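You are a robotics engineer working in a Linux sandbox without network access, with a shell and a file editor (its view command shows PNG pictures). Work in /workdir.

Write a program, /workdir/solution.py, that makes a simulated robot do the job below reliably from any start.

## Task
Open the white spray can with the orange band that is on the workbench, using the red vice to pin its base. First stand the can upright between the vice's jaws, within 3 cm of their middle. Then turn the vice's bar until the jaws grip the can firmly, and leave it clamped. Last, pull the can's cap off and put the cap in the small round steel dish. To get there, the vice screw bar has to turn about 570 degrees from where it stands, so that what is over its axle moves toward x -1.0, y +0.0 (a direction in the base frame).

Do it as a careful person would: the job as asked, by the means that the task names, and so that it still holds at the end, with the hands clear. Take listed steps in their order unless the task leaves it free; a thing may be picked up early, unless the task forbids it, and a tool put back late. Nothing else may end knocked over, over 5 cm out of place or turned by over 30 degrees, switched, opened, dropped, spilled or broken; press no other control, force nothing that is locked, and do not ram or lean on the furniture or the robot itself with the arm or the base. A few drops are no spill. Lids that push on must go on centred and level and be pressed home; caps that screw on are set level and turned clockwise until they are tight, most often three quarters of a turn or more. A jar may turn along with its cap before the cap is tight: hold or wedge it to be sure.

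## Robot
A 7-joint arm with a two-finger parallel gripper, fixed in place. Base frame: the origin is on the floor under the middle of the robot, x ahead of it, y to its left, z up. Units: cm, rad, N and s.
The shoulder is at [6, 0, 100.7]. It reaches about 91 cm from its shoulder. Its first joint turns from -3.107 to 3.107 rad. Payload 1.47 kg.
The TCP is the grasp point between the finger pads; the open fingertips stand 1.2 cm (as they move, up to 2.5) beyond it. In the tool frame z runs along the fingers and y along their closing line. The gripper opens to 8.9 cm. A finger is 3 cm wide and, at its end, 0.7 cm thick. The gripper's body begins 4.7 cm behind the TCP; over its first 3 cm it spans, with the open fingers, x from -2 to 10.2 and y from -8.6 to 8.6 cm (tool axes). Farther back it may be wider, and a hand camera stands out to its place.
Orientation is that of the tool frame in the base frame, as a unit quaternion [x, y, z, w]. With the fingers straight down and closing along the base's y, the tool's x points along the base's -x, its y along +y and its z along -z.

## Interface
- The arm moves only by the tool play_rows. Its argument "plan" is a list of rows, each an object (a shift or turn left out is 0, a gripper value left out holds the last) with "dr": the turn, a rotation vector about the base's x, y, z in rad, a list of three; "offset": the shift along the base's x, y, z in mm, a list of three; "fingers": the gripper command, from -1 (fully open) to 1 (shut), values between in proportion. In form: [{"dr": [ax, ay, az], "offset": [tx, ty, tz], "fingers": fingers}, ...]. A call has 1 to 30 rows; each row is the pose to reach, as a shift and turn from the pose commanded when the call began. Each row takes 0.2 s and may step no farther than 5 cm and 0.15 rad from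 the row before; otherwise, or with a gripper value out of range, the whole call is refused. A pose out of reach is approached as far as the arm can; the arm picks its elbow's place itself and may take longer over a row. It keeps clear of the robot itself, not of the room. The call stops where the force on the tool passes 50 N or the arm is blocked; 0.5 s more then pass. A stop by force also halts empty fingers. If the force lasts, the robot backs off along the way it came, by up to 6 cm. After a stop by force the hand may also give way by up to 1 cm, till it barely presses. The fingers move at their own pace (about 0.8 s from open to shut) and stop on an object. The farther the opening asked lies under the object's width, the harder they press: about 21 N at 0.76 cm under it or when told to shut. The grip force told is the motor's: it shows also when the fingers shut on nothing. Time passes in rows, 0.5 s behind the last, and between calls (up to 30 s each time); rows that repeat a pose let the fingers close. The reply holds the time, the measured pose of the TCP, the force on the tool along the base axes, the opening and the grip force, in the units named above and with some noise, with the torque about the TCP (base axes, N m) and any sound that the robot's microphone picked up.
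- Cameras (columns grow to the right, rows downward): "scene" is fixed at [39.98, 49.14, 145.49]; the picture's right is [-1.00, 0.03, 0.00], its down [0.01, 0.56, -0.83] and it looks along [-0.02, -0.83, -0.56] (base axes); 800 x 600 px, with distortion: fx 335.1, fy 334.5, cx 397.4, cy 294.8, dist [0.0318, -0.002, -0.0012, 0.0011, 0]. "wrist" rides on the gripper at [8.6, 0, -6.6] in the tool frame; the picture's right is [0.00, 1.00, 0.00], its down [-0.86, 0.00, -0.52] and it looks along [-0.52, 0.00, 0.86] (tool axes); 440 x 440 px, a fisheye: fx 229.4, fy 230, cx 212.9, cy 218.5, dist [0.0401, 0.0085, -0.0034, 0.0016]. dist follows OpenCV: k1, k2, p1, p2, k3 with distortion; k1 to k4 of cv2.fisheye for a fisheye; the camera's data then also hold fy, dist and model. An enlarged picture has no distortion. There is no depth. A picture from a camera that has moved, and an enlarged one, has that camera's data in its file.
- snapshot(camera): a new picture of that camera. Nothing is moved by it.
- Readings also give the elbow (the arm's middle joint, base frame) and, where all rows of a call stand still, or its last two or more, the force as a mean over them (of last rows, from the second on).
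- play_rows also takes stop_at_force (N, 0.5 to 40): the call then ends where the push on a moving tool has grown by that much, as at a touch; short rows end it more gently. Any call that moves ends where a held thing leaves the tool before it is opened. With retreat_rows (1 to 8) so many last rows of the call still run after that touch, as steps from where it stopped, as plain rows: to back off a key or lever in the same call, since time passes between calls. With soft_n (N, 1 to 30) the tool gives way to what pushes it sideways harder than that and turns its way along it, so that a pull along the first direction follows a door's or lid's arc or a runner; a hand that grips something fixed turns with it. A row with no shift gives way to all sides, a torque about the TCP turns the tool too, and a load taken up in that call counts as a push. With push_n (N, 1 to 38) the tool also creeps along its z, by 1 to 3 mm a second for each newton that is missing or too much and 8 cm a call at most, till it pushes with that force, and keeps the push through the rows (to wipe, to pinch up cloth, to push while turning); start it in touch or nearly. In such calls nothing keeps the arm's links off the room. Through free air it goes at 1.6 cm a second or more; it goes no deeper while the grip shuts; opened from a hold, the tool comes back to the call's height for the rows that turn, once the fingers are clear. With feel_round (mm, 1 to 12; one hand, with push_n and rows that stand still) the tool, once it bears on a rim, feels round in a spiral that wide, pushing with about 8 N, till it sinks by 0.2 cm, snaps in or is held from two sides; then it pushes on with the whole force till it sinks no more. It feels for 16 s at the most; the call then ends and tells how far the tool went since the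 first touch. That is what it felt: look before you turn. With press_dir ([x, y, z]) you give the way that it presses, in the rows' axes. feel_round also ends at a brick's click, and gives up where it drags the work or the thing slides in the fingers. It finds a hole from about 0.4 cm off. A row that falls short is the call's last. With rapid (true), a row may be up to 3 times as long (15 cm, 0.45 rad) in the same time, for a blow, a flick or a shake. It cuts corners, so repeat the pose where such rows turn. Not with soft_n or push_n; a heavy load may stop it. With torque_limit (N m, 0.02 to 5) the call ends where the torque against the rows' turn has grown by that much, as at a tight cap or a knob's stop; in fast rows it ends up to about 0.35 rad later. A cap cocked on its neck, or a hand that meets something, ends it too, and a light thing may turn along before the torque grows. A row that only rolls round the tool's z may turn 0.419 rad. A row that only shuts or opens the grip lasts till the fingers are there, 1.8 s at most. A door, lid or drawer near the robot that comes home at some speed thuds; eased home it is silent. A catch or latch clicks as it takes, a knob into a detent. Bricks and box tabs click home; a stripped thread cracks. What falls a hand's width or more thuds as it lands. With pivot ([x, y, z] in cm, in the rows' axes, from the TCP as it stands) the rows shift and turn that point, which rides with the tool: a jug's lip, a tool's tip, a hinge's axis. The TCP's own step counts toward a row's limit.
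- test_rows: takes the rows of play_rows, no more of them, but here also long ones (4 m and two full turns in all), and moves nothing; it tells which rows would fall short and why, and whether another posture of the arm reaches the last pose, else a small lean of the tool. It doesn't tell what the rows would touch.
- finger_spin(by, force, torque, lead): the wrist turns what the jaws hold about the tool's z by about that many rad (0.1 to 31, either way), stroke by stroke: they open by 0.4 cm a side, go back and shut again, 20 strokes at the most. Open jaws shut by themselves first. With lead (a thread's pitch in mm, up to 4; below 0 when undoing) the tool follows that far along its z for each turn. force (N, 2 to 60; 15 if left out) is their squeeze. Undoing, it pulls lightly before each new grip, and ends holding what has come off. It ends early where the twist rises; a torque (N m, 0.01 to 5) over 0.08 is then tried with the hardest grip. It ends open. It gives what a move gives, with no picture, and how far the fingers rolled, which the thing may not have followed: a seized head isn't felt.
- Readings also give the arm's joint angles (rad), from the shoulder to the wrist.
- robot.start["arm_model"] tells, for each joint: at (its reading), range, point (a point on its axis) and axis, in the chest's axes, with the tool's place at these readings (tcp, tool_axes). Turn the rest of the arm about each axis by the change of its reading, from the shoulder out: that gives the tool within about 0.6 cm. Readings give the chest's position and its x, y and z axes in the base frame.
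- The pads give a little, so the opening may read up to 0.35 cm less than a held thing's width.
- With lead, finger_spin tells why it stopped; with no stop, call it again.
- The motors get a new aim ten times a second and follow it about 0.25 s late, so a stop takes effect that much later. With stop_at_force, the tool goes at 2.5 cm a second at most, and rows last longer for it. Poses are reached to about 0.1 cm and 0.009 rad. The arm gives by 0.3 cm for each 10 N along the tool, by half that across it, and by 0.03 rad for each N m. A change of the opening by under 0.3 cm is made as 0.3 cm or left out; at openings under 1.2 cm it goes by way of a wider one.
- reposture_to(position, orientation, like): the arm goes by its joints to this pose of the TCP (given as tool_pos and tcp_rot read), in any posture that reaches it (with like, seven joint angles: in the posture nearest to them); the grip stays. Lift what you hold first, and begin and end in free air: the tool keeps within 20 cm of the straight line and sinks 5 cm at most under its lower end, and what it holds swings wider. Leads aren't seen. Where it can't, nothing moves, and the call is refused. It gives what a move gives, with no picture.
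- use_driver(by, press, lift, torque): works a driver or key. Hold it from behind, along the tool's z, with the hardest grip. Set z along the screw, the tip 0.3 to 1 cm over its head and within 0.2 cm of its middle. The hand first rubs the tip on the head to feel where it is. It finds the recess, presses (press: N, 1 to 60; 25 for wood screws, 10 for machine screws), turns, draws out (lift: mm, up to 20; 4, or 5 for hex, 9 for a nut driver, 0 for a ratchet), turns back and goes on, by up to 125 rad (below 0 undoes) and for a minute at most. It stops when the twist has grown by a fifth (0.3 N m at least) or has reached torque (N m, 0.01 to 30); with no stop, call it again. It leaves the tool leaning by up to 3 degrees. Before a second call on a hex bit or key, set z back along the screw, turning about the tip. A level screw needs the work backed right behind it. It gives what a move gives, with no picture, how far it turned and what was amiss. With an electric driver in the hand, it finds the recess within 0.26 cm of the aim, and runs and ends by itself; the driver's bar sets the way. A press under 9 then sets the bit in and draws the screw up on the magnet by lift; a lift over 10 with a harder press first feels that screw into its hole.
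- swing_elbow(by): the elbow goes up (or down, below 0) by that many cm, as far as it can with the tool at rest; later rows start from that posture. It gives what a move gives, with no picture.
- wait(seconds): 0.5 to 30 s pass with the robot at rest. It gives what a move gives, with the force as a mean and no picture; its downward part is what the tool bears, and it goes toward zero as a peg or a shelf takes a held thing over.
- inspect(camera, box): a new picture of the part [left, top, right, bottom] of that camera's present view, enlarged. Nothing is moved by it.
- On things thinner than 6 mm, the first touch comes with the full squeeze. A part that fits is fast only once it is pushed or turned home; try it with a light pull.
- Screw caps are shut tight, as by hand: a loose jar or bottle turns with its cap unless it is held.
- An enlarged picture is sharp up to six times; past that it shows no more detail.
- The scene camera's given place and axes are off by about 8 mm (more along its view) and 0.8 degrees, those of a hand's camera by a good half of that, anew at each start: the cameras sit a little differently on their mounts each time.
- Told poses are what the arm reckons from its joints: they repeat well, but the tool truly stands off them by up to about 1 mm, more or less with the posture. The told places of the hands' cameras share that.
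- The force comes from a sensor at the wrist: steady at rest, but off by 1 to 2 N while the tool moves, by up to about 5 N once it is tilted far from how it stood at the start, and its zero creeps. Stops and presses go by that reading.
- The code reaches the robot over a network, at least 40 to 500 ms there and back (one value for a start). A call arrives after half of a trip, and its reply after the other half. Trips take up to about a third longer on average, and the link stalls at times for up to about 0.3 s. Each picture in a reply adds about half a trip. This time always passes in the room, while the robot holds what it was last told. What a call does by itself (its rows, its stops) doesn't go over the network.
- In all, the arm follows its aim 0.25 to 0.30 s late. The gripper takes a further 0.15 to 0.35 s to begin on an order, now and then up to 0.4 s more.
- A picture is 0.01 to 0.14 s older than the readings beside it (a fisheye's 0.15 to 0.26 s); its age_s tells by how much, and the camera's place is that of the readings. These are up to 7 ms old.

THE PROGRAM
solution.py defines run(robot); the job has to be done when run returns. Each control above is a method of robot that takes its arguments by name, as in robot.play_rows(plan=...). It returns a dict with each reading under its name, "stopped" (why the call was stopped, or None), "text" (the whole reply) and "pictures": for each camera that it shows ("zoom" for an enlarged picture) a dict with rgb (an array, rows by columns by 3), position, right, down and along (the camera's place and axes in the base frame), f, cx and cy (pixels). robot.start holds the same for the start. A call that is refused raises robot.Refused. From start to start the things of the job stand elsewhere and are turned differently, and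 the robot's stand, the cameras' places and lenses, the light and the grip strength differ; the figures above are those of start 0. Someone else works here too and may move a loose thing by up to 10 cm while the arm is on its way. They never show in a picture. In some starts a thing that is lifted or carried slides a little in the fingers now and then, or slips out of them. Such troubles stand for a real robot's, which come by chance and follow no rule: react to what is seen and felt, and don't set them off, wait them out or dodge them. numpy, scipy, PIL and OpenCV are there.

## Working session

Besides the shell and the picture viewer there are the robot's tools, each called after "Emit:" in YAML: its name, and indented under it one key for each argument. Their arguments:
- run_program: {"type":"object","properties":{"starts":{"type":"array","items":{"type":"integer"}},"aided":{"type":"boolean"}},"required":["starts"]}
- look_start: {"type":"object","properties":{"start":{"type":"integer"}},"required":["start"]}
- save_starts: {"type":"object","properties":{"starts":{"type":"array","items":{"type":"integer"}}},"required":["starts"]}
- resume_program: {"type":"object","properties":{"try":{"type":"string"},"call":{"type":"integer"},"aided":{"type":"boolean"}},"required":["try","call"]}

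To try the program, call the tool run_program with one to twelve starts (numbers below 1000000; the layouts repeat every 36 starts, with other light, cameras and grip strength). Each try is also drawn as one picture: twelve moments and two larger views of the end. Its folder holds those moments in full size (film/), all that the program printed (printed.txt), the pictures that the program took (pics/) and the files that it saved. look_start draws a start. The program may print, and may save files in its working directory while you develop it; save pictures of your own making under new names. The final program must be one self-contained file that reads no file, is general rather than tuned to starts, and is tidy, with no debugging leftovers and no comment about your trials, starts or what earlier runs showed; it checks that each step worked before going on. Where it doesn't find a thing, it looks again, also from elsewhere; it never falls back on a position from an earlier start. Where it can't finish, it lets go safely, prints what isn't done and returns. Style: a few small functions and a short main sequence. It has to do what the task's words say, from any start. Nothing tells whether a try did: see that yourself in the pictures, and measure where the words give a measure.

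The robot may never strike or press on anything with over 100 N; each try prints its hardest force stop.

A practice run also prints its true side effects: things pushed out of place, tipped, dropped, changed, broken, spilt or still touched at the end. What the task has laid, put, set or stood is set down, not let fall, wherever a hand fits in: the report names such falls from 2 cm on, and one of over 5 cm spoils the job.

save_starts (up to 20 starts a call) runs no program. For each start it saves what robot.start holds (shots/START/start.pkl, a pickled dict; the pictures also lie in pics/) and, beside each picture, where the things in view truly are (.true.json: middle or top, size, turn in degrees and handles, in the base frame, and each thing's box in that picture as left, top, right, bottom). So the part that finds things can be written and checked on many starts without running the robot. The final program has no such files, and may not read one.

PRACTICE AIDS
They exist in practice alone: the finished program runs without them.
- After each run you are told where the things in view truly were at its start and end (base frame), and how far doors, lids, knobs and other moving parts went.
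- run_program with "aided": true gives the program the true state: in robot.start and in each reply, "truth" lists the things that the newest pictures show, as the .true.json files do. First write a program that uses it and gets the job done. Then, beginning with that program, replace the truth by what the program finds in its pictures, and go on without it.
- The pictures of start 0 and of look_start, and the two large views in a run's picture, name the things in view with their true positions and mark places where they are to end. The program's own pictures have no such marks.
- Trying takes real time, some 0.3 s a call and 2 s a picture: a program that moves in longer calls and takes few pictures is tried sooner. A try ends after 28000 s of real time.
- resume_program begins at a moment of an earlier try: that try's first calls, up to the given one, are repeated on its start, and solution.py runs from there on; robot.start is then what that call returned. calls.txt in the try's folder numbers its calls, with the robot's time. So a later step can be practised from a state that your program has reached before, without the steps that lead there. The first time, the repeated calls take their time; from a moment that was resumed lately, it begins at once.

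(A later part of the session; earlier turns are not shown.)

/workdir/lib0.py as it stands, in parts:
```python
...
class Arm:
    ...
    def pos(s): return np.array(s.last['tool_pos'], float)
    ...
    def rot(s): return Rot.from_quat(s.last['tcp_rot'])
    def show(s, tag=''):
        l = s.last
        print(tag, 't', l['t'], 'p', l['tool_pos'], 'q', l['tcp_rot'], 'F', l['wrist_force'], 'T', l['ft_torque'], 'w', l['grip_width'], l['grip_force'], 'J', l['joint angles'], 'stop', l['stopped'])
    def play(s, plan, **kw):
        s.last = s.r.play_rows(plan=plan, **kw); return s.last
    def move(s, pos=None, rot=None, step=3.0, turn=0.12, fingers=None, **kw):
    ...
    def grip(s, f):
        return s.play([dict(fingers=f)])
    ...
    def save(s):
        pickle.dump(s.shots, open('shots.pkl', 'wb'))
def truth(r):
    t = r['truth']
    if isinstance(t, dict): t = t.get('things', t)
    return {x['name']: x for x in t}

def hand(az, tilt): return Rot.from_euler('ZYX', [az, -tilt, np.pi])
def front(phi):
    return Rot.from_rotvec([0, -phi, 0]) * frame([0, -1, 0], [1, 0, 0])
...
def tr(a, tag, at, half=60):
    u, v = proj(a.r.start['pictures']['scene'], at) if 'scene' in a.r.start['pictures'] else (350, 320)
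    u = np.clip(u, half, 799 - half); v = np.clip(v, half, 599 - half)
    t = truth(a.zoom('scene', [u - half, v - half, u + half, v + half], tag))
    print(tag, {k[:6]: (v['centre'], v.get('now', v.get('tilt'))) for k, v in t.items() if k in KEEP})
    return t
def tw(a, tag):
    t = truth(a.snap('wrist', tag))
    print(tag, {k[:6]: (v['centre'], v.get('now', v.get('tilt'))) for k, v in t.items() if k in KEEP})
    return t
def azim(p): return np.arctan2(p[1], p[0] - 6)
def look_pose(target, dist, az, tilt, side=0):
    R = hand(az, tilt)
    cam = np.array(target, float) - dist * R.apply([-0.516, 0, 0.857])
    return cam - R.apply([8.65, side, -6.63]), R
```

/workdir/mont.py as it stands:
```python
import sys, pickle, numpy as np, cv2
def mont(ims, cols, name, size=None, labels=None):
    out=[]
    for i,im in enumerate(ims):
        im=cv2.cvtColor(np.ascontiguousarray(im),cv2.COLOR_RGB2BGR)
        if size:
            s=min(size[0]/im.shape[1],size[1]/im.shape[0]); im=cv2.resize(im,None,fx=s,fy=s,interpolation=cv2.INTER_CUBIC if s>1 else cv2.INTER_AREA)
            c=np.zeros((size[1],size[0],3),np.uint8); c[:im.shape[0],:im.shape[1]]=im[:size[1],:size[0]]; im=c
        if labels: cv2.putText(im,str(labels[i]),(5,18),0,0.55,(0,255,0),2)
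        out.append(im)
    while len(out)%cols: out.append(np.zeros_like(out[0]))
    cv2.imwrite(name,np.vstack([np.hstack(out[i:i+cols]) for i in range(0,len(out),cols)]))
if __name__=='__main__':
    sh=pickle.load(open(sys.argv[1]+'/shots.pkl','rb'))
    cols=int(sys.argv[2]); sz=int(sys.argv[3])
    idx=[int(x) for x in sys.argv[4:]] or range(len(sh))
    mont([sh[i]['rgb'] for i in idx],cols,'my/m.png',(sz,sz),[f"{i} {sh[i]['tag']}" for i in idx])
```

Emit:
resume_program:
  try: "006_start19"
  call: 53
  aided: true

```text
start 19: the program ran to its end; ended at 182 s after 46 calls; force stops 0; side effects: none; picture: runs/008_start19/film.png
truly, at the start (base frame, cm): brake cleaner can middle [52.0, -38.0, 96.1], turned 0.0 degrees; vice jaw middle [52.0, -2.8, 95.0], slid to 7.2 (shut 0.0, open 8.0); vice screw bar middle [52.0, 4.7, 92.6], turned to 4320.0 degrees (shut 0.0, open 200.0); sample dish middle [41.7, -51.8, 89.1], turned -157.0 degrees; lid middle [52.0, -38.0, 103.3], turned 0.0 degrees
truly, at the end (base frame, cm): brake cleaner can middle [52.0, -6.7, 102.3], turned 45.0 degrees; vice jaw middle [52.0, -3.7, 95.0], slid to 6.25 (shut 0.0, open 8.0); vice screw bar middle [52.0, 3.8, 92.6], turned to 3752.5 degrees (shut 0.0, open 200.0); lid middle [52.0, -6.7, 109.5], turned 45.0 degrees; long ejector pin middle [85.2, -25.0, 88.7], turned -5.0 degrees; keys drawer middle [65.0, -34.4, 75.2], slid to 0.0 (shut 0.0, open 40.8)
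truly, parts that move: vice jaw slides from 0 (shut) to 80 (open) mm: 72 at the start, 62.5 to 72 on the way, 62.5 at the end; vice screw bar turns from 0 (shut) to 200 (open) degrees: 4320 at the start, 3752.5 to 4320 on the way, 3752.5 at the end; keys drawer slides from 0 (shut) to 408 (open) mm: 0 at the start, 0 to 0 on the way, 0 at the end
begin t 112.8 p [52.01, 4.35, 92.54] q [0.654, -0.268, 0.271, 0.653] F [-1.8, -1.9, -2.8] T [-0.04, 0.13, 0.11] w 8.88 0.1 J [0.222, 0.759, 0.492, 1.728, -1.272, 2.176, 1.831] stop None
turn 8 bar 527.4 can [52.0, -6.6, 102.3] 42.0 0 F [-1.3, -1.5, -2.5] T 0.19 None
turn 10 bar 529.7 can [52.0, -6.6, 102.3] 42.0 0 F [-0.9, -2.0, -4.6] T 0.21 None
turn 12 bar 531.8 can [52.0, -6.6, 102.3] 43.0 0 F [-0.8, -1.4, -4.5] T 0.19 None
turn 14 bar 533.8 can [52.0, -6.6, 102.3] 43.0 0 F [-1.2, -1.3, -2.1] T 0.12 None
turn 16 bar 536.4 can [52.0, -6.6, 102.3] 43.0 0 F [-1.2, -1.3, -2.1] T 0.08 None
turn 32 bar 551.6 can [52.0, -6.6, 102.3] 45.0 0 F [-0.4, -1.3, -0.1] T 0.17 None
turn 40 bar 559.2 can [52.0, -6.7, 102.3] 45.0 0 F [-0.3, -1.6, 0.1] T 0.45 None
turn 44 bar 562.3 can [52.0, -6.7, 102.3] 45.0 0 F [0.0, -1.3, 0.2] T 0.86 None
turn 46 bar 563.6 can [52.0, -6.7, 102.3] 45.0 0 F [0.0, -1.2, 0.6] T 1.25 None
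turn 48 bar 564.8 can [52.0, -6.7, 102.3] 45.0 0 F [0.6, -1.2, 1.1] T 1.78 None
turn 50 bar 565.6 can [52.0, -6.7, 102.3] 45.0 0 F [1.3, -1.1, 2.1] T 2.38 None
turn 52 bar 566.4 can [52.0, -6.7, 102.3] 45.0 0 F [2.0, -1.2, 2.9] T 3.07 None
turn 54 bar 566.9 can [52.0, -6.7, 102.3] 45.0 0 F [3.1, -1.1, 4.0] T 3.79 None
turn 56 bar 567.5 can [52.0, -6.7, 102.3] 45.0 0 F [4.1, -1.2, 4.8] T 4.38 None
eased bar 567.5 can [52.0, -6.7, 102.3] 45.0 0 F [-0.8, -1.1, -0.4] T 0.01 None
later bar 567.5 can [52.0, -6.7, 102.3] 45.0 0 F [-0.8, -1.1, -0.4] T 0.01 None
```

```bash
cd /workdir; python3 mont.py runs/006_start30 5 400
```

```text
(no output)
```

View /workdir/my/m.png

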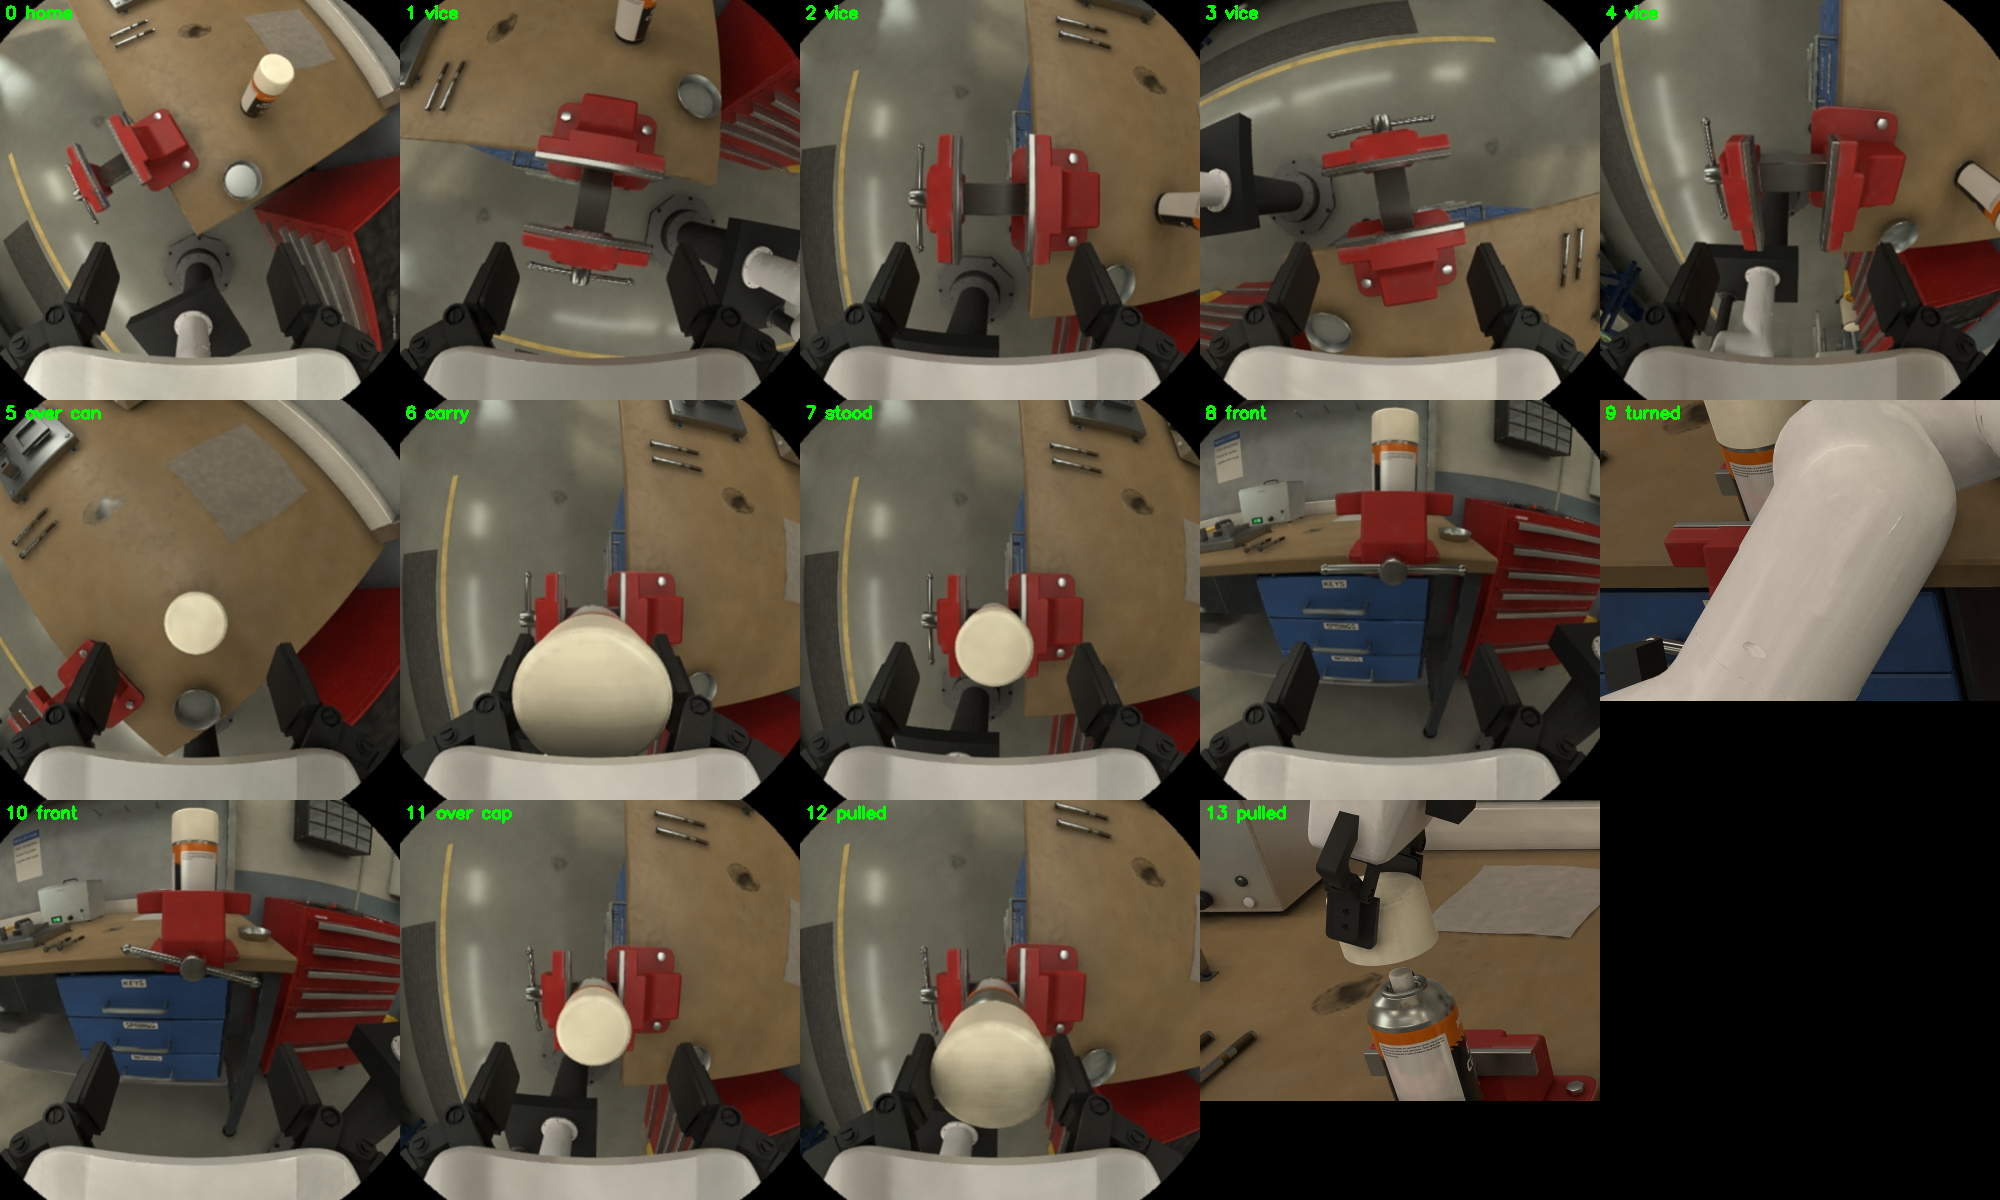

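```bash
cd /workdir; cat lib0.py > solution.py; cat >> solution.py <<'EOF'

import sys
Z = np.array([0, 0, 1.0]); Y = np.array([0, 1.0, 0])
NOTES = []
def note(*x): print(*x); NOTES.append(' '.join(str(v) for v in x))
def roll(a, ang, per, lead=0, **kw):
    n = int(np.ceil(abs(ang) / per)); z = a.rot.apply(Z)
    return a.play([dict(dr=(z * ang * k / n).tolist(), offset=(z * 10 * lead * ang * k / n).tolist()) for k in range(1, n + 1)], **kw)
def survey(a, T, tag):
    a.last = a.r.reposture_to(position=[40, -20, 126], orientation=hand(-0.53, 0.54).as_quat().tolist(), like=[-0.53, -0.53, 0, 1.85, 0, 1.3, 0]); a.show('home')
    see(a, T, tag + '1')
    a.move([36, -38, 124], hand(-0.9, 0.54)); see(a, T, tag + '2')
def see(a, T, tag):
    t = tw(a, tag)
    if 'sample dish' in t and np.linalg.norm(np.subtract(t['sample dish']['centre'], T['sample dish']['centre'])) > 0.5: note('DISH MOVED', tag, a.last['t'], T['sample dish']['centre'], t['sample dish']['centre'])
    k = 'brake cleaner can'
    if k in t and tag[:4] in ('surv', 'vice', 'over', 'near') and np.linalg.norm(np.subtract(t[k]['centre'], T[k]['centre'])) > 0.7: note('CAN MOVED', tag, a.last['t'], T[k]['centre'], t[k]['centre'])
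    T.update(t)

def job(robot, a):
    T = truth(robot.start)
    hub = np.array(T['vice screw bar']['handles'][0])
    mid = np.array([hub[0], hub[1] - 11.3, 94.2]); tilt = 0.54
    survey(a, T, 'survey')
    for az, ti in ((-1.4, 0.54), (0, 0.54), (1.4, 0.54), (0, -0.05)):
        a.move(*look_pose(mid + 5 * Z, 24, az, ti)); a.show('view'); see(a, T, 'vice')
    for attempt in range(5):
        can = np.array(T['brake cleaner can']['centre']); top = np.array([can[0], can[1], 105.6])
        R = hand(azim(can), tilt)
        a.move(*look_pose(top, 19, azim(can), tilt), fingers=-1); a.show('over can')
        see(a, T, 'over can')
        if T['brake cleaner can']['tilt'] > 5: note('CAN LIES', T['brake cleaner can']); survey(a, T, 'lies'); return
        if np.linalg.norm(T['brake cleaner can']['centre'] - can) > 1: continue
        a.move(top + 3.5 * Z, R); see(a, T, 'near can')
        if np.linalg.norm(T['brake cleaner can']['centre'] - can) > 1: continue
        g = top - 3.0 * Z
        a.move(g, R, stop_at_force=5); a.show('down')
        a.grip(1); a.show('grip'); see(a, T, 'gripped')
        a.move(g + 15 * Z, R, step=1.5); a.show('lift')
        if not a.last['stopped']:
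            R = hand(0, tilt)
            a.move([mid[0], mid[1], g[2] + 15], R, step=1.5); a.show('carry')
        if not a.last['stopped']:
            see(a, T, 'carry'); note('held can', np.round(T['lid']['centre'] - a.pos, 1), np.round(T['brake cleaner can']['centre'] - a.pos, 1), T['lid']['tilt'], a.last['grip_width'])
            a.move([mid[0], mid[1], g[2] + 5.5], R, step=0.35, stop_at_force=4); a.show('set')
            if a.last['grip_width'] > 6 and a.last['grip_force'] > 8: break
        note('CAN SLIP', a.last['t'], a.pos, a.last['stopped'][:50])
        a.last = robot.wait(seconds=2); T.update(tr(a, 'slipped', can, 90)); note(can, '->', T['brake cleaner can']['centre'], T['brake cleaner can']['tilt'])
    else:
        return
    a.grip(-1); a.show('open')
    a.move([mid[0], mid[1], 118], R); a.show('up')
    a.move(*look_pose(mid + 17.6 * Z, 19, 0, tilt)); see(a, T, 'stood')
    a.move([mid[0], hub[1] + 14, 118], hand(-1.0, 0.6)); a.show('out')
    a.move(hub + [0, 14, 0], front(np.pi / 2)); a.show('front'); see(a, T, 'front')
    a.move(hub + [0, 5, 0], front(0)); a.show('front')
    turned = -np.radians(65); tight = False; t0 = a.last['ft_torque'][1]; slow = False; held = 0
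    for stroke in range(6):
        roll(a, -np.pi, 0.4); a.show('back')
        a.move(hub + Y * (0.3 - 0.6 * max(turned, 0) / 6.283), None, stop_at_force=5); a.show('in')
        while a.last['joint angles'][6] < 2.8 and turned < 12:
            R0 = a.rot
            if slow:
                if a.last['ft_torque'][1] - t0 > 2.2:
                    a.last = robot.wait(seconds=3); a.show('wait')
                    if a.last['ft_torque'][1] - t0 > 2.0: tight = True; break
                roll(a, 0.035, 0.02)
            else:
                roll(a, min(2.4, 2.85 - a.last['joint angles'][6]), 0.08, 0.6 / 6.283, torque_limit=0.6)
                slow = bool(a.last['stopped'])
            turned += (R0.inv() * a.rot).as_rotvec()[2]; a.show(f'turn {np.degrees(turned):.1f}')
        roll(a, -1.1, 0.2); turned -= 1.1
        a.move(hub + 4 * Y)
        if tight or turned > 10.5: break
    a.move(hub + [0, 14, 0], None); roll(a, 2.5 - a.last['joint angles'][6], 0.4); a.move(hub + [0, 14, 0], front(np.pi / 2)); see(a, T, 'front2')
    note('bar', 4320 - T['vice screw bar']['now'], 'reckoned', round(np.degrees(turned + 1.1)), 'can', np.round(T['brake cleaner can']['centre'] - mid, 1), T['brake cleaner can']['yaw'], T['brake cleaner can']['tilt'])
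    a.move([mid[0], hub[1] + 14, 120], hand(-1.0, 0.6)); a.show('out')
    survey(a, T, 'dish')
    dish = np.array(T['sample dish']['centre'])
    a.move(*look_pose(dish, 30, azim(dish), tilt)); see(a, T, 'dish top')
    a.move([40, -20, 122], hand(-0.5, tilt))
    top = np.array(T['brake cleaner can']['centre']); top[2] = 111.8
    a.move(*look_pose(top, 19, 0, tilt)); see(a, T, 'cap top')
    ct = 0.35; R = hand(0, ct)
    a.move(top + 4 * Z, R); a.show('over cap')
    a.move(top - 0.4 * Z, R, stop_at_force=5); a.grip(1); a.show('grip cap'); see(a, T, 'cap gripped')
    a.move(top + 6 * Z, R, step=0.4); a.show('pulled')
    def lost(tag):
        if a.last['grip_width'] > 6 and a.last['grip_force'] > 8: return False
        note('CAP SLIP', tag, a.last['t'], a.pos); a.last = robot.wait(seconds=3); print(a.last['text']); T.update(tr(a, 'slipped', a.pos, 120)); note(T['lid'], T['sample dish']['centre'])
        a.move(a.pos + 6 * Z, fingers=-1); see(a, T, 'lost'); survey(a, T, 'lost')
        return True
    if lost('pull'): return
    see(a, T, 'pulled')
    for attempt in range(3):
        dish = np.array(T['sample dish']['centre']); az = azim(dish)
        if dish[1] - mid[1] > -24 and abs(dish[0] - mid[0]) < 10: az = -np.pi / 2
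        R = hand(az, ct); side = R.apply(Y)
        if attempt == 0:
            a.move([dish[0], dish[1], 116] + 11 * side, R, step=1.5); a.show('carry cap')
            if lost('carry'): return
        a.move([dish[0], dish[1], 107] + 11 * side, R, step=1.5); a.show('beside')
        if lost('beside'): return
        see(a, T, 'beside')
        if np.linalg.norm(T['sample dish']['centre'] - dish) > 0.5: continue
        a.move([dish[0], dish[1], 107], R, step=1.5)
        if lost('over dish'): return
        a.move([dish[0], dish[1], 96.5], R, step=1.5); a.show('hover')
        if lost('hover'): return
        see(a, T, 'hover')
        if np.linalg.norm(T['sample dish']['centre'] - dish) <= 0.5: break
    note('held cap', np.round(T['lid']['centre'] - a.pos, 1), T['lid']['tilt'], a.last['grip_width'])
    a.move([dish[0], dish[1], 91.5], R, step=0.2, stop_at_force=3); a.show('set cap'); note('set cap z', a.pos[2])
    tr(a, 'set cap', dish, 45)
    a.grip(-0.75); a.move(a.pos + 6 * Z, R, step=1)
    a.move(*look_pose(dish, 30, az, tilt), fingers=-1); see(a, T, 'done'); note('END', np.round(np.subtract(T['lid']['centre'], T['sample dish']['centre']), 1), T['lid']['tilt'])

def run(robot):
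    a = Arm(robot); out = sys.stdout; sys.stdout = open('log.txt', 'w')
    try:
        job(robot, a)
    finally:
        a.save(); sys.stdout.close(); sys.stdout = out; print('\n'.join(NOTES))
EOF
cp solution.py aided1.py
```

```text
(no output)
```

Emit:
run_program:
  starts: [37,38,40,41,43,44,46,47,48,53]
  aided: true

```text
start 37: the program ran to its end; ended at 206 s after 105 calls; force stops 0; side effects: none; picture: runs/009_start37/film.png
truly, at the start (base frame, cm): brake cleaner can middle [47.0, -33.0, 96.1], turned 0.0 degrees; vice jaw middle [47.0, 2.2, 95.0], slid to 7.2 (shut 0.0, open 8.0); vice screw bar middle [47.0, 9.7, 92.6], turned to 4320.0 degrees (shut 0.0, open 200.0); sample dish middle [46.6, -22.1, 89.1], turned -173.0 degrees; lid middle [47.0, -33.0, 103.3], turned 0.0 degrees
truly, at the end (base frame, cm): brake cleaner can middle [47.0, -1.7, 102.3], turned 45.0 degrees; vice jaw middle [47.0, 1.3, 95.0], slid to 6.26 (shut 0.0, open 8.0); vice screw bar middle [47.0, 8.8, 92.6], turned to 3754.5 degrees (shut 0.0, open 200.0); sample dish middle [46.7, -22.1, 89.1], turned -173.0 degrees; lid middle [46.5, -22.2, 90.7], turned -45.0 degrees; keys drawer middle [60.0, -29.4, 75.2], slid to 0.0 (shut 0.0, open 40.8); long ejector pin middle [80.2, -20.0, 88.7], turned -5.0 degrees; long ejector pin middle [84.8, -20.0, 88.7], turned -4.0 degrees
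truly, parts that move: vice jaw slides from 0 (shut) to 80 (open) mm: 72 at the start, 62.6 to 72 on the way, 62.6 at the end; vice screw bar turns from 0 (shut) to 200 (open) degrees: 4320 at the start, 3754.5 to 4320 on the way, 3754.5 at the end; keys drawer slides from 0 (shut) to 408 (open) mm: 0 at the start, 0 to 0 on the way, 0 at the end; springs drawer slides from 0 (shut) to 408 (open) mm: 0 at the start, 0 to 0 on the way, 0 at the end; inserts drawer slides from 0 (shut) to 408 (open) mm: 0 at the start, 0 to 0 on the way, 0 at the end
held can [-0.  -0.2  0.7] [-0.  -0.2 -6.5] 0 6.6
bar 565.5 reckoned 566 can [ 0.  -0.3  8.1] 45.0 0
held cap [-0.1 -0.1 -2. ] 0 6.6
set cap z 92.63
END [-0.2 -0.1  1.6] 0

start 38: the program ran to its end; ended at 215 s after 106 calls; force stops 0; side effects: none; picture: runs/009_start38/film.png
truly, at the start (base frame, cm): brake cleaner can middle [57.0, -38.0, 96.1], turned 0.0 degrees; vice jaw middle [57.0, -2.8, 95.0], slid to 7.2 (shut 0.0, open 8.0); vice screw bar middle [57.0, 4.7, 92.6], turned to 4320.0 degrees (shut 0.0, open 200.0); sample dish middle [40.8, -54.2, 89.1], turned -127.0 degrees
truly, at the end (base frame, cm): brake cleaner can middle [56.9, -6.7, 102.3], turned 45.0 degrees; vice jaw middle [57.0, -3.7, 95.0], slid to 6.26 (shut 0.0, open 8.0); vice screw bar middle [57.0, 3.8, 92.6], turned to 3754.3 degrees (shut 0.0, open 200.0); sample dish middle [40.8, -54.2, 89.1], turned -127.0 degrees; lid middle [40.8, -54.3, 90.7], turned -12.0 degrees; workshop rag middle [69.8, -66.2, 88.1], its own corners [[82.0, -55.9, 88.1], [60.3, -53.9, 88.1], [58.1, -75.8, 88.2], [79.8, -77.9, 88.2]], 100% lying open
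truly, parts that move: vice jaw slides from 0 (shut) to 80 (open) mm: 72 at the start, 62.6 to 72 on the way, 62.6 at the end; vice screw bar turns from 0 (shut) to 200 (open) degrees: 4320 at the start, 3754.2 to 4320 on the way, 3754.3 at the end; keys drawer slides from 0 (shut) to 408 (open) mm: 0 at the start, 0 to 0 on the way, 0 at the end; springs drawer slides from 0 (shut) to 408 (open) mm: 0 at the start, 0 to 0 on the way, 0 at the end
held can [-0.1 -0.1  0.6] [-0.1 -0.1 -6.6] 0 6.6
bar 565.8000000000002 reckoned 566 can [-0.1 -0.3  8.1] 45.0 0
held cap [ 0.  -0.  -1.9] 0 6.6
set cap z 92.6
END [ 0.  -0.1  1.6] 0

start 40: the program ran to its end; ended at 169 s after 88 calls; force stops 0; side effects: none; picture: runs/009_start40/film.png
truly, at the start (base frame, cm): brake cleaner can middle [47.0, -33.0, 96.1], turned 0.0 degrees; vice jaw middle [47.0, 2.2, 95.0], slid to 7.2 (shut 0.0, open 8.0); vice screw bar middle [47.0, 9.7, 92.6], turned to 4320.0 degrees (shut 0.0, open 200.0); sample dish middle [29.4, -16.3, 89.1], turned 127.0 degrees
truly, at the end (base frame, cm): brake cleaner can middle [46.7, -1.7, 102.3], turned 45.0 degrees; vice jaw middle [47.0, 1.3, 95.0], slid to 6.26 (shut 0.0, open 8.0); vice screw bar middle [47.0, 8.8, 92.6], turned to 3754.3 degrees (shut 0.0, open 200.0); sample dish middle [29.4, -16.3, 89.1], turned 127.0 degrees; lid middle [29.3, -16.2, 90.7], turned 1.0 degrees
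truly, parts that move: vice jaw slides from 0 (shut) to 80 (open) mm: 72 at the start, 62.6 to 72 on the way, 62.6 at the end; vice screw bar turns from 0 (shut) to 200 (open) degrees: 4320 at the start, 3754.3 to 4320 on the way, 3754.3 at the end; keys drawer slides from 0 (shut) to 408 (open) mm: 0 at the start, 0 to 0 on the way, 0 at the end; springs drawer slides from 0 (shut) to 408 (open) mm: 0 at the start, 0 to 0 on the way, 0 at the end
held can [ 0.  -0.1  0.7] [ 0.  -0.1 -6.5] 0 6.59
bar 565.6999999999998 reckoned 566 can [-0.3 -0.3  8.1] 45.0 0
held cap [ 0.   0.1 -1.9] 1 6.56
set cap z 92.55
END [-0.1  0.1  1.6] 0

start 41: the program ran to its end; ended at 230 s after 106 calls; force stops 0; side effects: none; picture: runs/009_start41/film.png
truly, at the start (base frame, cm): brake cleaner can middle [47.0, -33.0, 96.1], turned 0.0 degrees; vice jaw middle [47.0, 2.2, 95.0], slid to 7.2 (shut 0.0, open 8.0); vice screw bar middle [47.0, 9.7, 92.6], turned to 4320.0 degrees (shut 0.0, open 200.0); sample dish middle [32.2, -49.1, 89.1], turned -72.0 degrees; lid middle [47.0, -33.0, 103.3], turned 0.0 degrees
truly, at the end (base frame, cm): brake cleaner can middle [47.0, -1.7, 102.3], turned 45.0 degrees; vice jaw middle [47.0, 1.3, 95.0], slid to 6.26 (shut 0.0, open 8.0); vice screw bar middle [47.0, 8.8, 92.6], turned to 3754.6 degrees (shut 0.0, open 200.0); sample dish middle [32.2, -49.1, 89.1], turned -72.0 degrees; lid middle [32.1, -49.1, 90.7], turned -17.0 degrees; workshop rag middle [59.8, -61.2, 88.1], its own corners [[72.0, -50.9, 88.1], [50.3, -48.9, 88.1], [48.1, -70.8, 88.2], [69.8, -72.9, 88.2]], 100% lying open
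truly, parts that move: vice jaw slides from 0 (shut) to 80 (open) mm: 72 at the start, 62.6 to 72 on the way, 62.6 at the end; vice screw bar turns from 0 (shut) to 200 (open) degrees: 4320 at the start, 3754.6 to 4320 on the way, 3754.6 at the end; keys drawer slides from 0 (shut) to 408 (open) mm: 0 at the start, 0 to 0 on the way, 0 at the end; springs drawer slides from 0 (shut) to 408 (open) mm: 0 at the start, 0 to 0 on the way, 0 at the end; bottom left small parts cabinet drawer slides from 0 (shut) to 125 (open) mm: 0 at the start, 0 to 0 on the way, 0 at the end
held can [ 0.  -0.   0.6] [ 0.1 -0.  -6.6] 0 6.61
bar 565.4000000000001 reckoned 566 can [ 0.  -0.3  8.1] 45.0 0
held cap [ 0.  -0.  -1.9] 0 6.61
set cap z 92.59
END [-0.1  0.   1.6] 0

start 43: the program ran to its end; ended at 189 s after 105 calls; force stops 0; side effects: none; picture: runs/009_start43/film.png
truly, at the start (base frame, cm): brake cleaner can middle [50.4, -29.1, 96.1], turned 92.0 degrees; vice jaw middle [52.0, -2.8, 95.0], slid to 7.2 (shut 0.0, open 8.0); vice screw bar middle [52.0, 4.7, 92.6], turned to 4320.0 degrees (shut 0.0, open 200.0); sample dish middle [37.1, -18.1, 89.1], turned -53.0 degrees; lid middle [50.4, -29.1, 103.3], turned 92.0 degrees
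truly, at the end (base frame, cm): brake cleaner can middle [52.0, -6.7, 102.3], turned 117.0 degrees; vice jaw middle [52.0, -3.7, 95.0], slid to 6.26 (shut 0.0, open 8.0); vice screw bar middle [52.0, 3.8, 92.6], turned to 3753.9 degrees (shut 0.0, open 200.0); sample dish middle [37.1, -18.1, 89.1], turned -53.0 degrees; lid middle [37.2, -18.0, 90.7], turned 87.0 degrees
truly, parts that move: vice jaw slides from 0 (shut) to 80 (open) mm: 72 at the start, 62.6 to 72 on the way, 62.6 at the end; vice screw bar turns from 0 (shut) to 200 (open) degrees: 4320 at the start, 3753.8 to 4320 on the way, 3753.9 at the end; keys drawer slides from 0 (shut) to 408 (open) mm: 0 at the start, 0 to 0 on the way, 0 at the end; springs drawer slides from 0 (shut) to 408 (open) mm: 0 at the start, 0 to 0 on the way, 0 at the end
held can [-0.   0.   0.6] [-0.  -0.1 -6.6] 1 6.6
bar 566.1999999999998 reckoned 566 can [ 0.  -0.3  8.1] 117.0 0
held cap [ 0.1  0.  -1.9] 0 6.57
set cap z 92.57
END [0.1 0.1 1.6] 0

start 44: the program ran to its end; ended at 209 s after 115 calls; force stops 0; side effects: none; picture: runs/009_start44/film.png
truly, at the start (base frame, cm): brake cleaner can middle [52.0, -38.0, 96.1], turned 0.0 degrees; vice jaw middle [52.0, -2.8, 95.0], slid to 7.2 (shut 0.0, open 8.0); vice screw bar middle [52.0, 4.7, 92.6], turned to 4320.0 degrees (shut 0.0, open 200.0); sample dish middle [42.2, -50.3, 89.1], turned -170.0 degrees
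truly, at the end (base frame, cm): brake cleaner can middle [52.0, -6.7, 102.3], turned 63.0 degrees; vice jaw middle [52.0, -3.7, 95.0], slid to 6.26 (shut 0.0, open 8.0); vice screw bar middle [52.0, 3.8, 92.6], turned to 3753.8 degrees (shut 0.0, open 200.0); sample dish middle [42.2, -50.3, 89.1], turned -170.0 degrees; lid middle [42.0, -50.2, 90.7], turned 3.0 degrees; workshop rag middle [64.8, -66.2, 88.1], its own corners [[77.0, -55.9, 88.1], [55.3, -53.9, 88.1], [53.1, -75.8, 88.2], [74.8, -77.9, 88.2]], 100% lying open; keys drawer middle [65.0, -34.4, 75.2], slid to 0.0 (shut 0.0, open 40.8)
truly, parts that move: vice jaw slides from 0 (shut) to 80 (open) mm: 72 at the start, 62.6 to 72 on the way, 62.6 at the end; vice screw bar turns from 0 (shut) to 200 (open) degrees: 4320 at the start, 3753.8 to 4320 on the way, 3753.8 at the end; keys drawer slides from 0 (shut) to 408 (open) mm: 0 at the start, 0 to 0 on the way, 0 at the end; springs drawer slides from 0 (shut) to 408 (open) mm: 0 at the start, 0 to 0 on the way, 0 at the end
CAN SLIP 35.3 [ 52.03  -6.6  117.74] stopped in row 22: the held thing left the tool; t
[ 52.  -38.   96.1] -> [52.5, -31.1, 96.1] 0
CAN SLIP 49.0 [ 52.5  -31.07 112.94] stopped in row 7: the held thing left the tool; th
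[ 52.5 -31.1  96.1] -> [52.6, -31.1, 96.1] 0
held can [ 0.  -0.   0.7] [ 0.1 -0.  -6.5] 0 6.55
bar 566.1999999999998 reckoned 566 can [ 0.  -0.3  8.1] 63.0 0
held cap [-0.1  0.1 -1.9] 0 6.52
set cap z 92.55
END [-0.2  0.1  1.6] 0

start 46: the program ran to its end; ended at 196 s after 104 calls; force stops 0; side effects: none; picture: runs/009_start46/film.png
truly, at the start (base frame, cm): brake cleaner can middle [57.0, -43.0, 96.1], turned 0.0 degrees; vice jaw middle [57.0, -7.8, 95.0], slid to 7.2 (shut 0.0, open 8.0); vice screw bar middle [57.0, -0.3, 92.6], turned to 4320.0 degrees (shut 0.0, open 200.0); sample dish middle [40.5, -48.2, 89.1], turned -114.0 degrees; lid middle [57.0, -43.0, 103.3], turned 0.0 degrees
truly, at the end (base frame, cm): brake cleaner can middle [57.0, -11.7, 102.3], turned 45.0 degrees; vice jaw middle [57.0, -8.7, 95.0], slid to 6.26 (shut 0.0, open 8.0); vice screw bar middle [57.0, -1.2, 92.6], turned to 3754.0 degrees (shut 0.0, open 200.0); sample dish middle [40.5, -48.2, 89.1], turned -114.0 degrees; lid middle [40.5, -48.2, 90.7], turned -9.0 degrees
truly, parts that move: vice jaw slides from 0 (shut) to 80 (open) mm: 72 at the start, 62.6 to 72 on the way, 62.6 at the end; vice screw bar turns from 0 (shut) to 200 (open) degrees: 4320 at the start, 3754 to 4320 on the way, 3754 at the end; keys drawer slides from 0 (shut) to 408 (open) mm: 0 at the start, 0 to 0 on the way, 0 at the end; springs drawer slides from 0 (shut) to 408 (open) mm: 0 at the start, 0 to 0 on the way, 0 at the end
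held can [0.  0.  0.7] [ 0.   0.  -6.5] 0 6.56
bar 566.0 reckoned 567 can [ 0.  -0.3  8.1] 45.0 0
held cap [ 0.  -0.1 -1.9] 0 6.59
set cap z 92.61
END [0.  0.  1.6] 0

start 47: the program ran to its end; ended at 232 s after 106 calls; force stops 0; side effects: none; picture: runs/009_start47/film.png
truly, at the start (base frame, cm): brake cleaner can middle [52.0, -33.0, 96.1], turned 0.0 degrees; vice jaw middle [52.0, 2.2, 95.0], slid to 7.2 (shut 0.0, open 8.0); vice screw bar middle [52.0, 9.7, 92.6], turned to 4320.0 degrees (shut 0.0, open 200.0); sample dish middle [38.0, -16.7, 89.1], turned -67.0 degrees; lid middle [52.0, -33.0, 103.3], turned 0.0 degrees
truly, at the end (base frame, cm): brake cleaner can middle [52.1, -1.7, 102.3], turned 27.0 degrees; vice jaw middle [52.0, 1.3, 95.0], slid to 6.26 (shut 0.0, open 8.0); vice screw bar middle [52.0, 8.8, 92.6], turned to 3753.4 degrees (shut 0.0, open 200.0); sample dish middle [38.0, -16.7, 89.1], turned -67.0 degrees; lid middle [38.0, -16.7, 90.7], turned 3.0 degrees
truly, parts that move: vice jaw slides from 0 (shut) to 80 (open) mm: 72 at the start, 62.6 to 72 on the way, 62.6 at the end; vice screw bar turns from 0 (shut) to 200 (open) degrees: 4320 at the start, 3753.4 to 4320 on the way, 3753.4 at the end; keys drawer slides from 0 (shut) to 408 (open) mm: 0 at the start, 0 to 0 on the way, 0 at the end; springs drawer slides from 0 (shut) to 408 (open) mm: 0 at the start, 0 to 0 on the way, 0 at the end
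held can [ 0.2 -0.  -0.1] [ 0.1 -0.  -7.3] 0 6.48
bar 566.5999999999999 reckoned 567 can [ 0.1 -0.3  8.1] 27.0 0
held cap [-0.1  0.1 -1.9] 0 6.52
set cap z 92.59
END [0.  0.  1.6] 0

start 48: the program ran to its end; ended at 211 s after 105 calls; force stops 0; side effects: none; picture: runs/009_start48/film.png
truly, at the start (base frame, cm): brake cleaner can middle [57.0, -38.0, 96.1], turned 0.0 degrees; vice jaw middle [57.0, -2.8, 95.0], slid to 7.2 (shut 0.0, open 8.0); vice screw bar middle [57.0, 4.7, 92.6], turned to 4320.0 degrees (shut 0.0, open 200.0); sample dish middle [44.4, -36.0, 89.1], turned 110.0 degrees
truly, at the end (base frame, cm): brake cleaner can middle [57.1, -6.7, 102.3], turned 45.0 degrees; vice jaw middle [57.0, -3.7, 95.0], slid to 6.26 (shut 0.0, open 8.0); vice screw bar middle [57.0, 3.8, 92.6], turned to 3754.5 degrees (shut 0.0, open 200.0); sample dish middle [44.4, -36.0, 89.1], turned 110.0 degrees; lid middle [44.2, -35.9, 90.7], turned 7.0 degrees; keys drawer middle [70.0, -34.4, 75.2], slid to 0.0 (shut 0.0, open 40.8)
truly, parts that move: vice jaw slides from 0 (shut) to 80 (open) mm: 72 at the start, 62.6 to 72 on the way, 62.6 at the end; vice screw bar turns from 0 (shut) to 200 (open) degrees: 4320 at the start, 3754.5 to 4320 on the way, 3754.5 at the end; keys drawer slides from 0 (shut) to 408 (open) mm: 0 at the start, 0 to 0 on the way, 0 at the end; springs drawer slides from 0 (shut) to 408 (open) mm: 0 at the start, 0 to 0 on the way, 0 at the end
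held can [-0.  -0.   0.7] [-0.  -0.  -6.5] 0 6.6
bar 565.5 reckoned 566 can [ 0.1 -0.3  8.1] 45.0 0
held cap [-0.1  0.1 -1.9] 0 6.56
set cap z 92.56
END [-0.2  0.1  1.6] 0

start 53: the program ran to its end; ended at 215 s after 106 calls; force stops 0; side effects: none; picture: runs/009_start53/film.png
truly, at the start (base frame, cm): brake cleaner can middle [57.0, -38.0, 96.1], turned 0.0 degrees; vice jaw middle [57.0, -2.8, 95.0], slid to 7.2 (shut 0.0, open 8.0); vice screw bar middle [57.0, 4.7, 92.6], turned to 4320.0 degrees (shut 0.0, open 200.0); sample dish middle [44.5, -57.4, 89.1], turned -111.0 degrees
truly, at the end (base frame, cm): brake cleaner can middle [57.1, -6.7, 102.3], turned 45.0 degrees; vice jaw middle [57.0, -3.7, 95.0], slid to 6.26 (shut 0.0, open 8.0); vice screw bar middle [57.0, 3.8, 92.6], turned to 3754.6 degrees (shut 0.0, open 200.0); sample dish middle [44.5, -57.4, 89.1], turned -111.0 degrees; lid middle [44.5, -57.4, 90.7], turned -11.0 degrees; workshop rag middle [69.8, -66.2, 88.1], its own corners [[82.0, -55.9, 88.1], [60.3, -53.9, 88.1], [58.1, -75.8, 88.2], [79.8, -77.9, 88.2]], 100% lying open
truly, parts that move: vice jaw slides from 0 (shut) to 80 (open) mm: 72 at the start, 62.6 to 72 on the way, 62.6 at the end; vice screw bar turns from 0 (shut) to 200 (open) degrees: 4320 at the start, 3754.6 to 4320 on the way, 3754.6 at the end; keys drawer slides from 0 (shut) to 408 (open) mm: 0 at the start, 0 to 0 on the way, 0 at the end; springs drawer slides from 0 (shut) to 408 (open) mm: 0 at the start, 0 to 0 on the way, 0 at the end
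held can [0.  0.  0.7] [-0.1 -0.1 -6.5] 0 6.61
bar 565.4000000000001 reckoned 566 can [ 0.1 -0.3  8.1] 45.0 0
held cap [-0.   0.1 -1.9] 1 6.61
set cap z 92.54
END [0.  0.  1.6] 0
```

```bash
cd /workdir; grep -nE "^(grip |lift|carry|slipped|down)" runs/009_start44/log.txt | sed -E 's/ q \[[^]]*\]//; s/ J \[[^]]*\]//' | cut -c1-260; grep -E "^(turn|wait|in |back)" runs/009_start44/log.txt | sed -E 's/ q \[[^]]*\]//; s/ J \[.*, (.*)\] stop/ J7 \1/' | cut -c1-140; ls runs/009_start44/film; python3 mont.py runs/009_start44 5 400 0 1 7 9 13 22 23 24 26 28 29 30 31 32
```

```text
15:down t 25.3 p [51.96, -37.91, 102.6] F [-0.2, 0.2, 0.4] T [-0.01, 0.0, 0.01] w 8.87 0.2 stop None
16:grip t 27.2 p [51.97, -37.93, 102.6] F [-0.5, 0.0, 0.2] T [0.0, -0.04, 0.01] w 6.59 25.1 stop None
18:lift t 30.0 p [52.03, -38.02, 117.53] F [-0.3, 0.2, -2.2] T [-0.03, -0.05, 0.01] w 6.55 24.4 stop None
19:carry t 35.3 p [52.03, -6.6, 117.74] F [-0.3, 0.4, 0.4] T [-0.05, -0.01, -0.03] w 1.48 0.1 stop stopped in row 22: the held thing left the tool; the commanded pose is now the measured one
21:slipped {'brake ': ([52.5, -31.1, 96.1], 0), 'vice s': ([52.0, 4.7, 92.6], 4320.0), 'sample': ([42.2, -50.3, 89.1], 0), 'lid': ([52.5, -31.1, 103.3], 0)}
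26:down t 44.8 p [52.5, -31.13, 102.59] F [-0.4, 0.4, 0.2] T [-0.04, -0.04, -0.01] w 8.87 0.1 stop None
27:grip t 46.8 p [52.49, -31.11, 102.61] F [-0.6, 0.6, 0.1] T [-0.03, -0.08, 0.0] w 6.55 24.8 stop None
29:lift t 49.0 p [52.5, -31.07, 112.94] F [-0.1, 0.1, 0.3] T [0.01, 0.01, 0.0] w 0.4 2.1 stop stopped in row 7: the held thing left the tool; the commanded pose is now the measured one
31:slipped {'brake ': ([52.6, -31.1, 96.1], 0), 'vice s': ([52.0, 4.7, 92.6], 4320.0), 'sample': ([42.2, -50.3, 89.1], 0), 'lid': ([52.6, -31.1, 103.3], 0)}
36:down t 57.5 p [52.66, -31.06, 102.57] F [-0.3, 0.7, 0.1] T [-0.09, -0.04, -0.03] w 8.87 0.1 stop None
37:grip t 59.4 p [52.61, -31.07, 102.61] F [-0.4, 0.4, 0.1] T [-0.05, -0.03, -0.04] w 6.55 24.7 stop None
39:lift t 62.0 p [52.65, -31.08, 117.56] F [-0.2, 0.3, -2.2] T [-0.05, -0.04, -0.02] w 6.55 25.3 stop None
40:carry t 66.0 p [51.98, -6.38, 117.58] F [-0.3, 0.5, -2.1] T [-0.05, -0.03, -0.03] w 6.55 24.8 stop None
41:carry {'brake ': ([52.1, -6.4, 111.1], 0), 'vice s': ([52.0, 4.7, 92.6], 4320.0), 'sample': ([42.2, -50.3, 89.1], 0), 'lid': ([52.0, -6.4, 118.3], 0)}
84:grip cap t 180.4 p [51.97, -6.6, 111.37] F [-1.6, 2.5, 0.0] T [-0.04, -0.05, -0.03] w 6.55 24.8 stop None
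88:carry cap t 192.8 p [33.22, -56.7, 116.02] F [-0.3, 0.1, -0.2] T [-0.03, -0.05, 0.02] w 6.55 25.0 stop None
back t 87.3 p [52.02, 9.91, 92.57] F [0.1, 0.2, -0.5] T [-0.07, 0.0, -0.02] w 8.87 0.1 J7 -2.098 None
in t 89.7 p [51.94, 5.18, 92.64] F [0.0, 0.3, -0.3] T [-0.04, 0.0, 0.0] w 8.87 0.0 J7 -2.077 None
turn 72.4 t 96.3 p [52.01, 5.04, 92.61] F [0.1, 0.5, -0.4] T [-0.04, 0.0, -0.01] w 8.87 0.1 J7 0.291 None
turn 210.0 t 102.8 p [52.03, 4.8, 92.62] F [0.1, 0.1, -0.5] T [-0.05, 0.01, 0.01] w 8.87 0.1 J7 2.663 None
turn 220.6 t 104.0 p [52.04, 4.79, 92.62] F [0.0, 0.2, -0.4] T [-0.04, 0.0, -0.02] w 8.87 0.1 J7 2.847 None
back t 109.2 p [52.0, 8.84, 92.6] F [-0.1, 0.5, -0.4] T [-0.07, 0.0, 0.02] w 8.87 0.1 J7 -1.346 None
in t 111.3 p [51.99, 4.93, 92.6] F [-0.1, 0.4, -0.4] T [-0.06, -0.01, 0.01] w 8.87 0.0 J7 -1.332 None
turn 295.4 t 117.9 p [52.04, 4.75, 92.58] F [0.4, 0.3, -0.2] T [-0.08, 0.01, -0.01] w 8.87 0.0 J7 1.045 None
turn 398.3 t 123.0 p [52.0, 4.59, 92.6] F [0.1, 0.0, -0.5] T [-0.04, 0.0, 0.0] w 8.87 0.0 J7 2.82 None
back t 127.9 p [51.97, 8.92, 92.56] F [-0.1, -0.1, -0.5] T [-0.07, -0.02, 0.01] w 8.87 0.0 J7 -1.382 None
in t 130.2 p [51.98, 4.6, 92.66] F [0.1, 0.1, -0.7] T [-0.11, -0.01, -0.02] w 8.87 0.2 J7 -1.363 None
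turn 472.9 t 136.8 p [52.01, 4.45, 92.63] F [-0.2, 0.0, -0.5] T [-0.08, 0.0, 0.0] w 8.87 0.0 J7 1.018 None
turn 550.9 t 141.1 p [52.04, 4.28, 92.58] F [0.0, 0.4, -0.4] T [-0.07, -0.01, -0.01] w 8.87 0.1 J7 2.361 stopped in row 19: the torque grew 
turn 552.9 t 142.1 p [52.03, 4.28, 92.59] F [0.0, 0.2, -0.8] T [-0.05, 0.1, 0.02] w 8.87 0.7 J7 2.396 None
turn 554.3 t 143.0 p [52.03, 4.27, 92.59] F [0.4, 0.2, 0.0] T [-0.06, 0.46, -0.07] w 8.91 0.1 J7 2.421 None
turn 556.3 t 144.0 p [52.03, 4.27, 92.59] F [0.4, 0.2, -0.2] T [-0.06, 0.44, 0.03] w 8.91 0.0 J7 2.454 None
turn 558.3 t 145.0 p [52.03, 4.27, 92.59] F [0.8, 0.3, -1.1] T [-0.04, 0.46, -0.01] w 8.91 0.6 J7 2.487 None
turn 560.1 t 145.9 p [52.03, 4.26, 92.59] F [0.4, 0.3, 0.4] T [-0.06, 0.48, -0.01] w 8.91 0.0 J7 2.522 None
turn 561.9 t 146.9 p [52.03, 4.26, 92.59] F [0.7, 0.1, -0.2] T [-0.08, 0.71, 0.05] w 8.91 0.1 J7 2.55 None
turn 563.3 t 147.9 p [52.03, 4.26, 92.59] F [0.8, 0.3, 0.6] T [-0.07, 1.06, -0.01] w 8.91 0.2 J7 2.573 None
turn 564.5 t 148.8 p [52.03, 4.26, 92.59] F [0.9, 0.2, 1.0] T [-0.06, 1.48, 0.04] w 8.91 0.3 J7 2.594 None
turn 565.6 t 149.8 p [52.03, 4.25, 92.59] F [1.4, 0.2, 1.6] T [-0.07, 1.97, -0.01] w 8.91 0.5 J7 2.613 None
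turn 566.3 t 150.8 p [52.03, 4.25, 92.58] F [2.3, 0.3, 2.9] T [-0.04, 2.67, -0.06] w 8.91 0.0 J7 2.627 None
wait t 154.3 p [52.03, 4.25, 92.58] F [2.2, 0.4, 2.7] T [-0.05, 2.66, -0.03] w 8.91 0.0 J7 2.627 None
00_0s.png
01_15s.png
02_35s.png
03_47s.png
04_66s.png
05_79s.png
06_103s.png
07_118s.png
08_145s.png
09_163s.png
10_195s.png
11_209s.pngTraceback (most recent call last):
  File "/workdir/mont.py", line 17, in <module>
    mont([sh[i]['rgb'] for i in idx],cols,'my/m.png',(sz,sz),[f"{i} {sh[i]['tag']}" for i in idx])
          ~~^^^
IndexError: list index out of range
```

```bash
cd /workdir; cat > data.py <<'EOF'
import pickle, glob, numpy as np, json, os
from mont import mont
def runs(pat='runs/009_*'):
    return {d.split('/')[-1]:pickle.load(open(d+'/shots.pkl','rb')) for d in sorted(glob.glob(pat)) if os.path.exists(d+'/shots.pkl')}
def tagged(sh,tag): return [p for p in sh if p['tag']==tag]
def true(p,name):
    for t in p['truth'] or []:
        if t['name']==name: return np.array(t['centre'])
def layout(name):
    s=int(name.split('start')[-1])%36; th={}
    for c in ['wrist','scene']:
        for t in json.load(open(f'/workdir/shots/{s}/pics/000_{c}.true.json'))['things']: th[t['name']]=np.array(t['centre'])
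    return th
EOF
python3 -c "
from data import *
R=runs(); ims=[];lab=[]
for k in ['009_start37','009_start40','009_start41','009_start47','009_start53']:
    for t in ['survey1','dish2','dish top','beside','hover','done']:
        x=tagged(R[k],t); ims.append(x[0]['rgb']); lab.append(k[-2:]+t)
mont(ims,6,'my/m.png',(330,330),lab)
"
```

```text
(no output)
```

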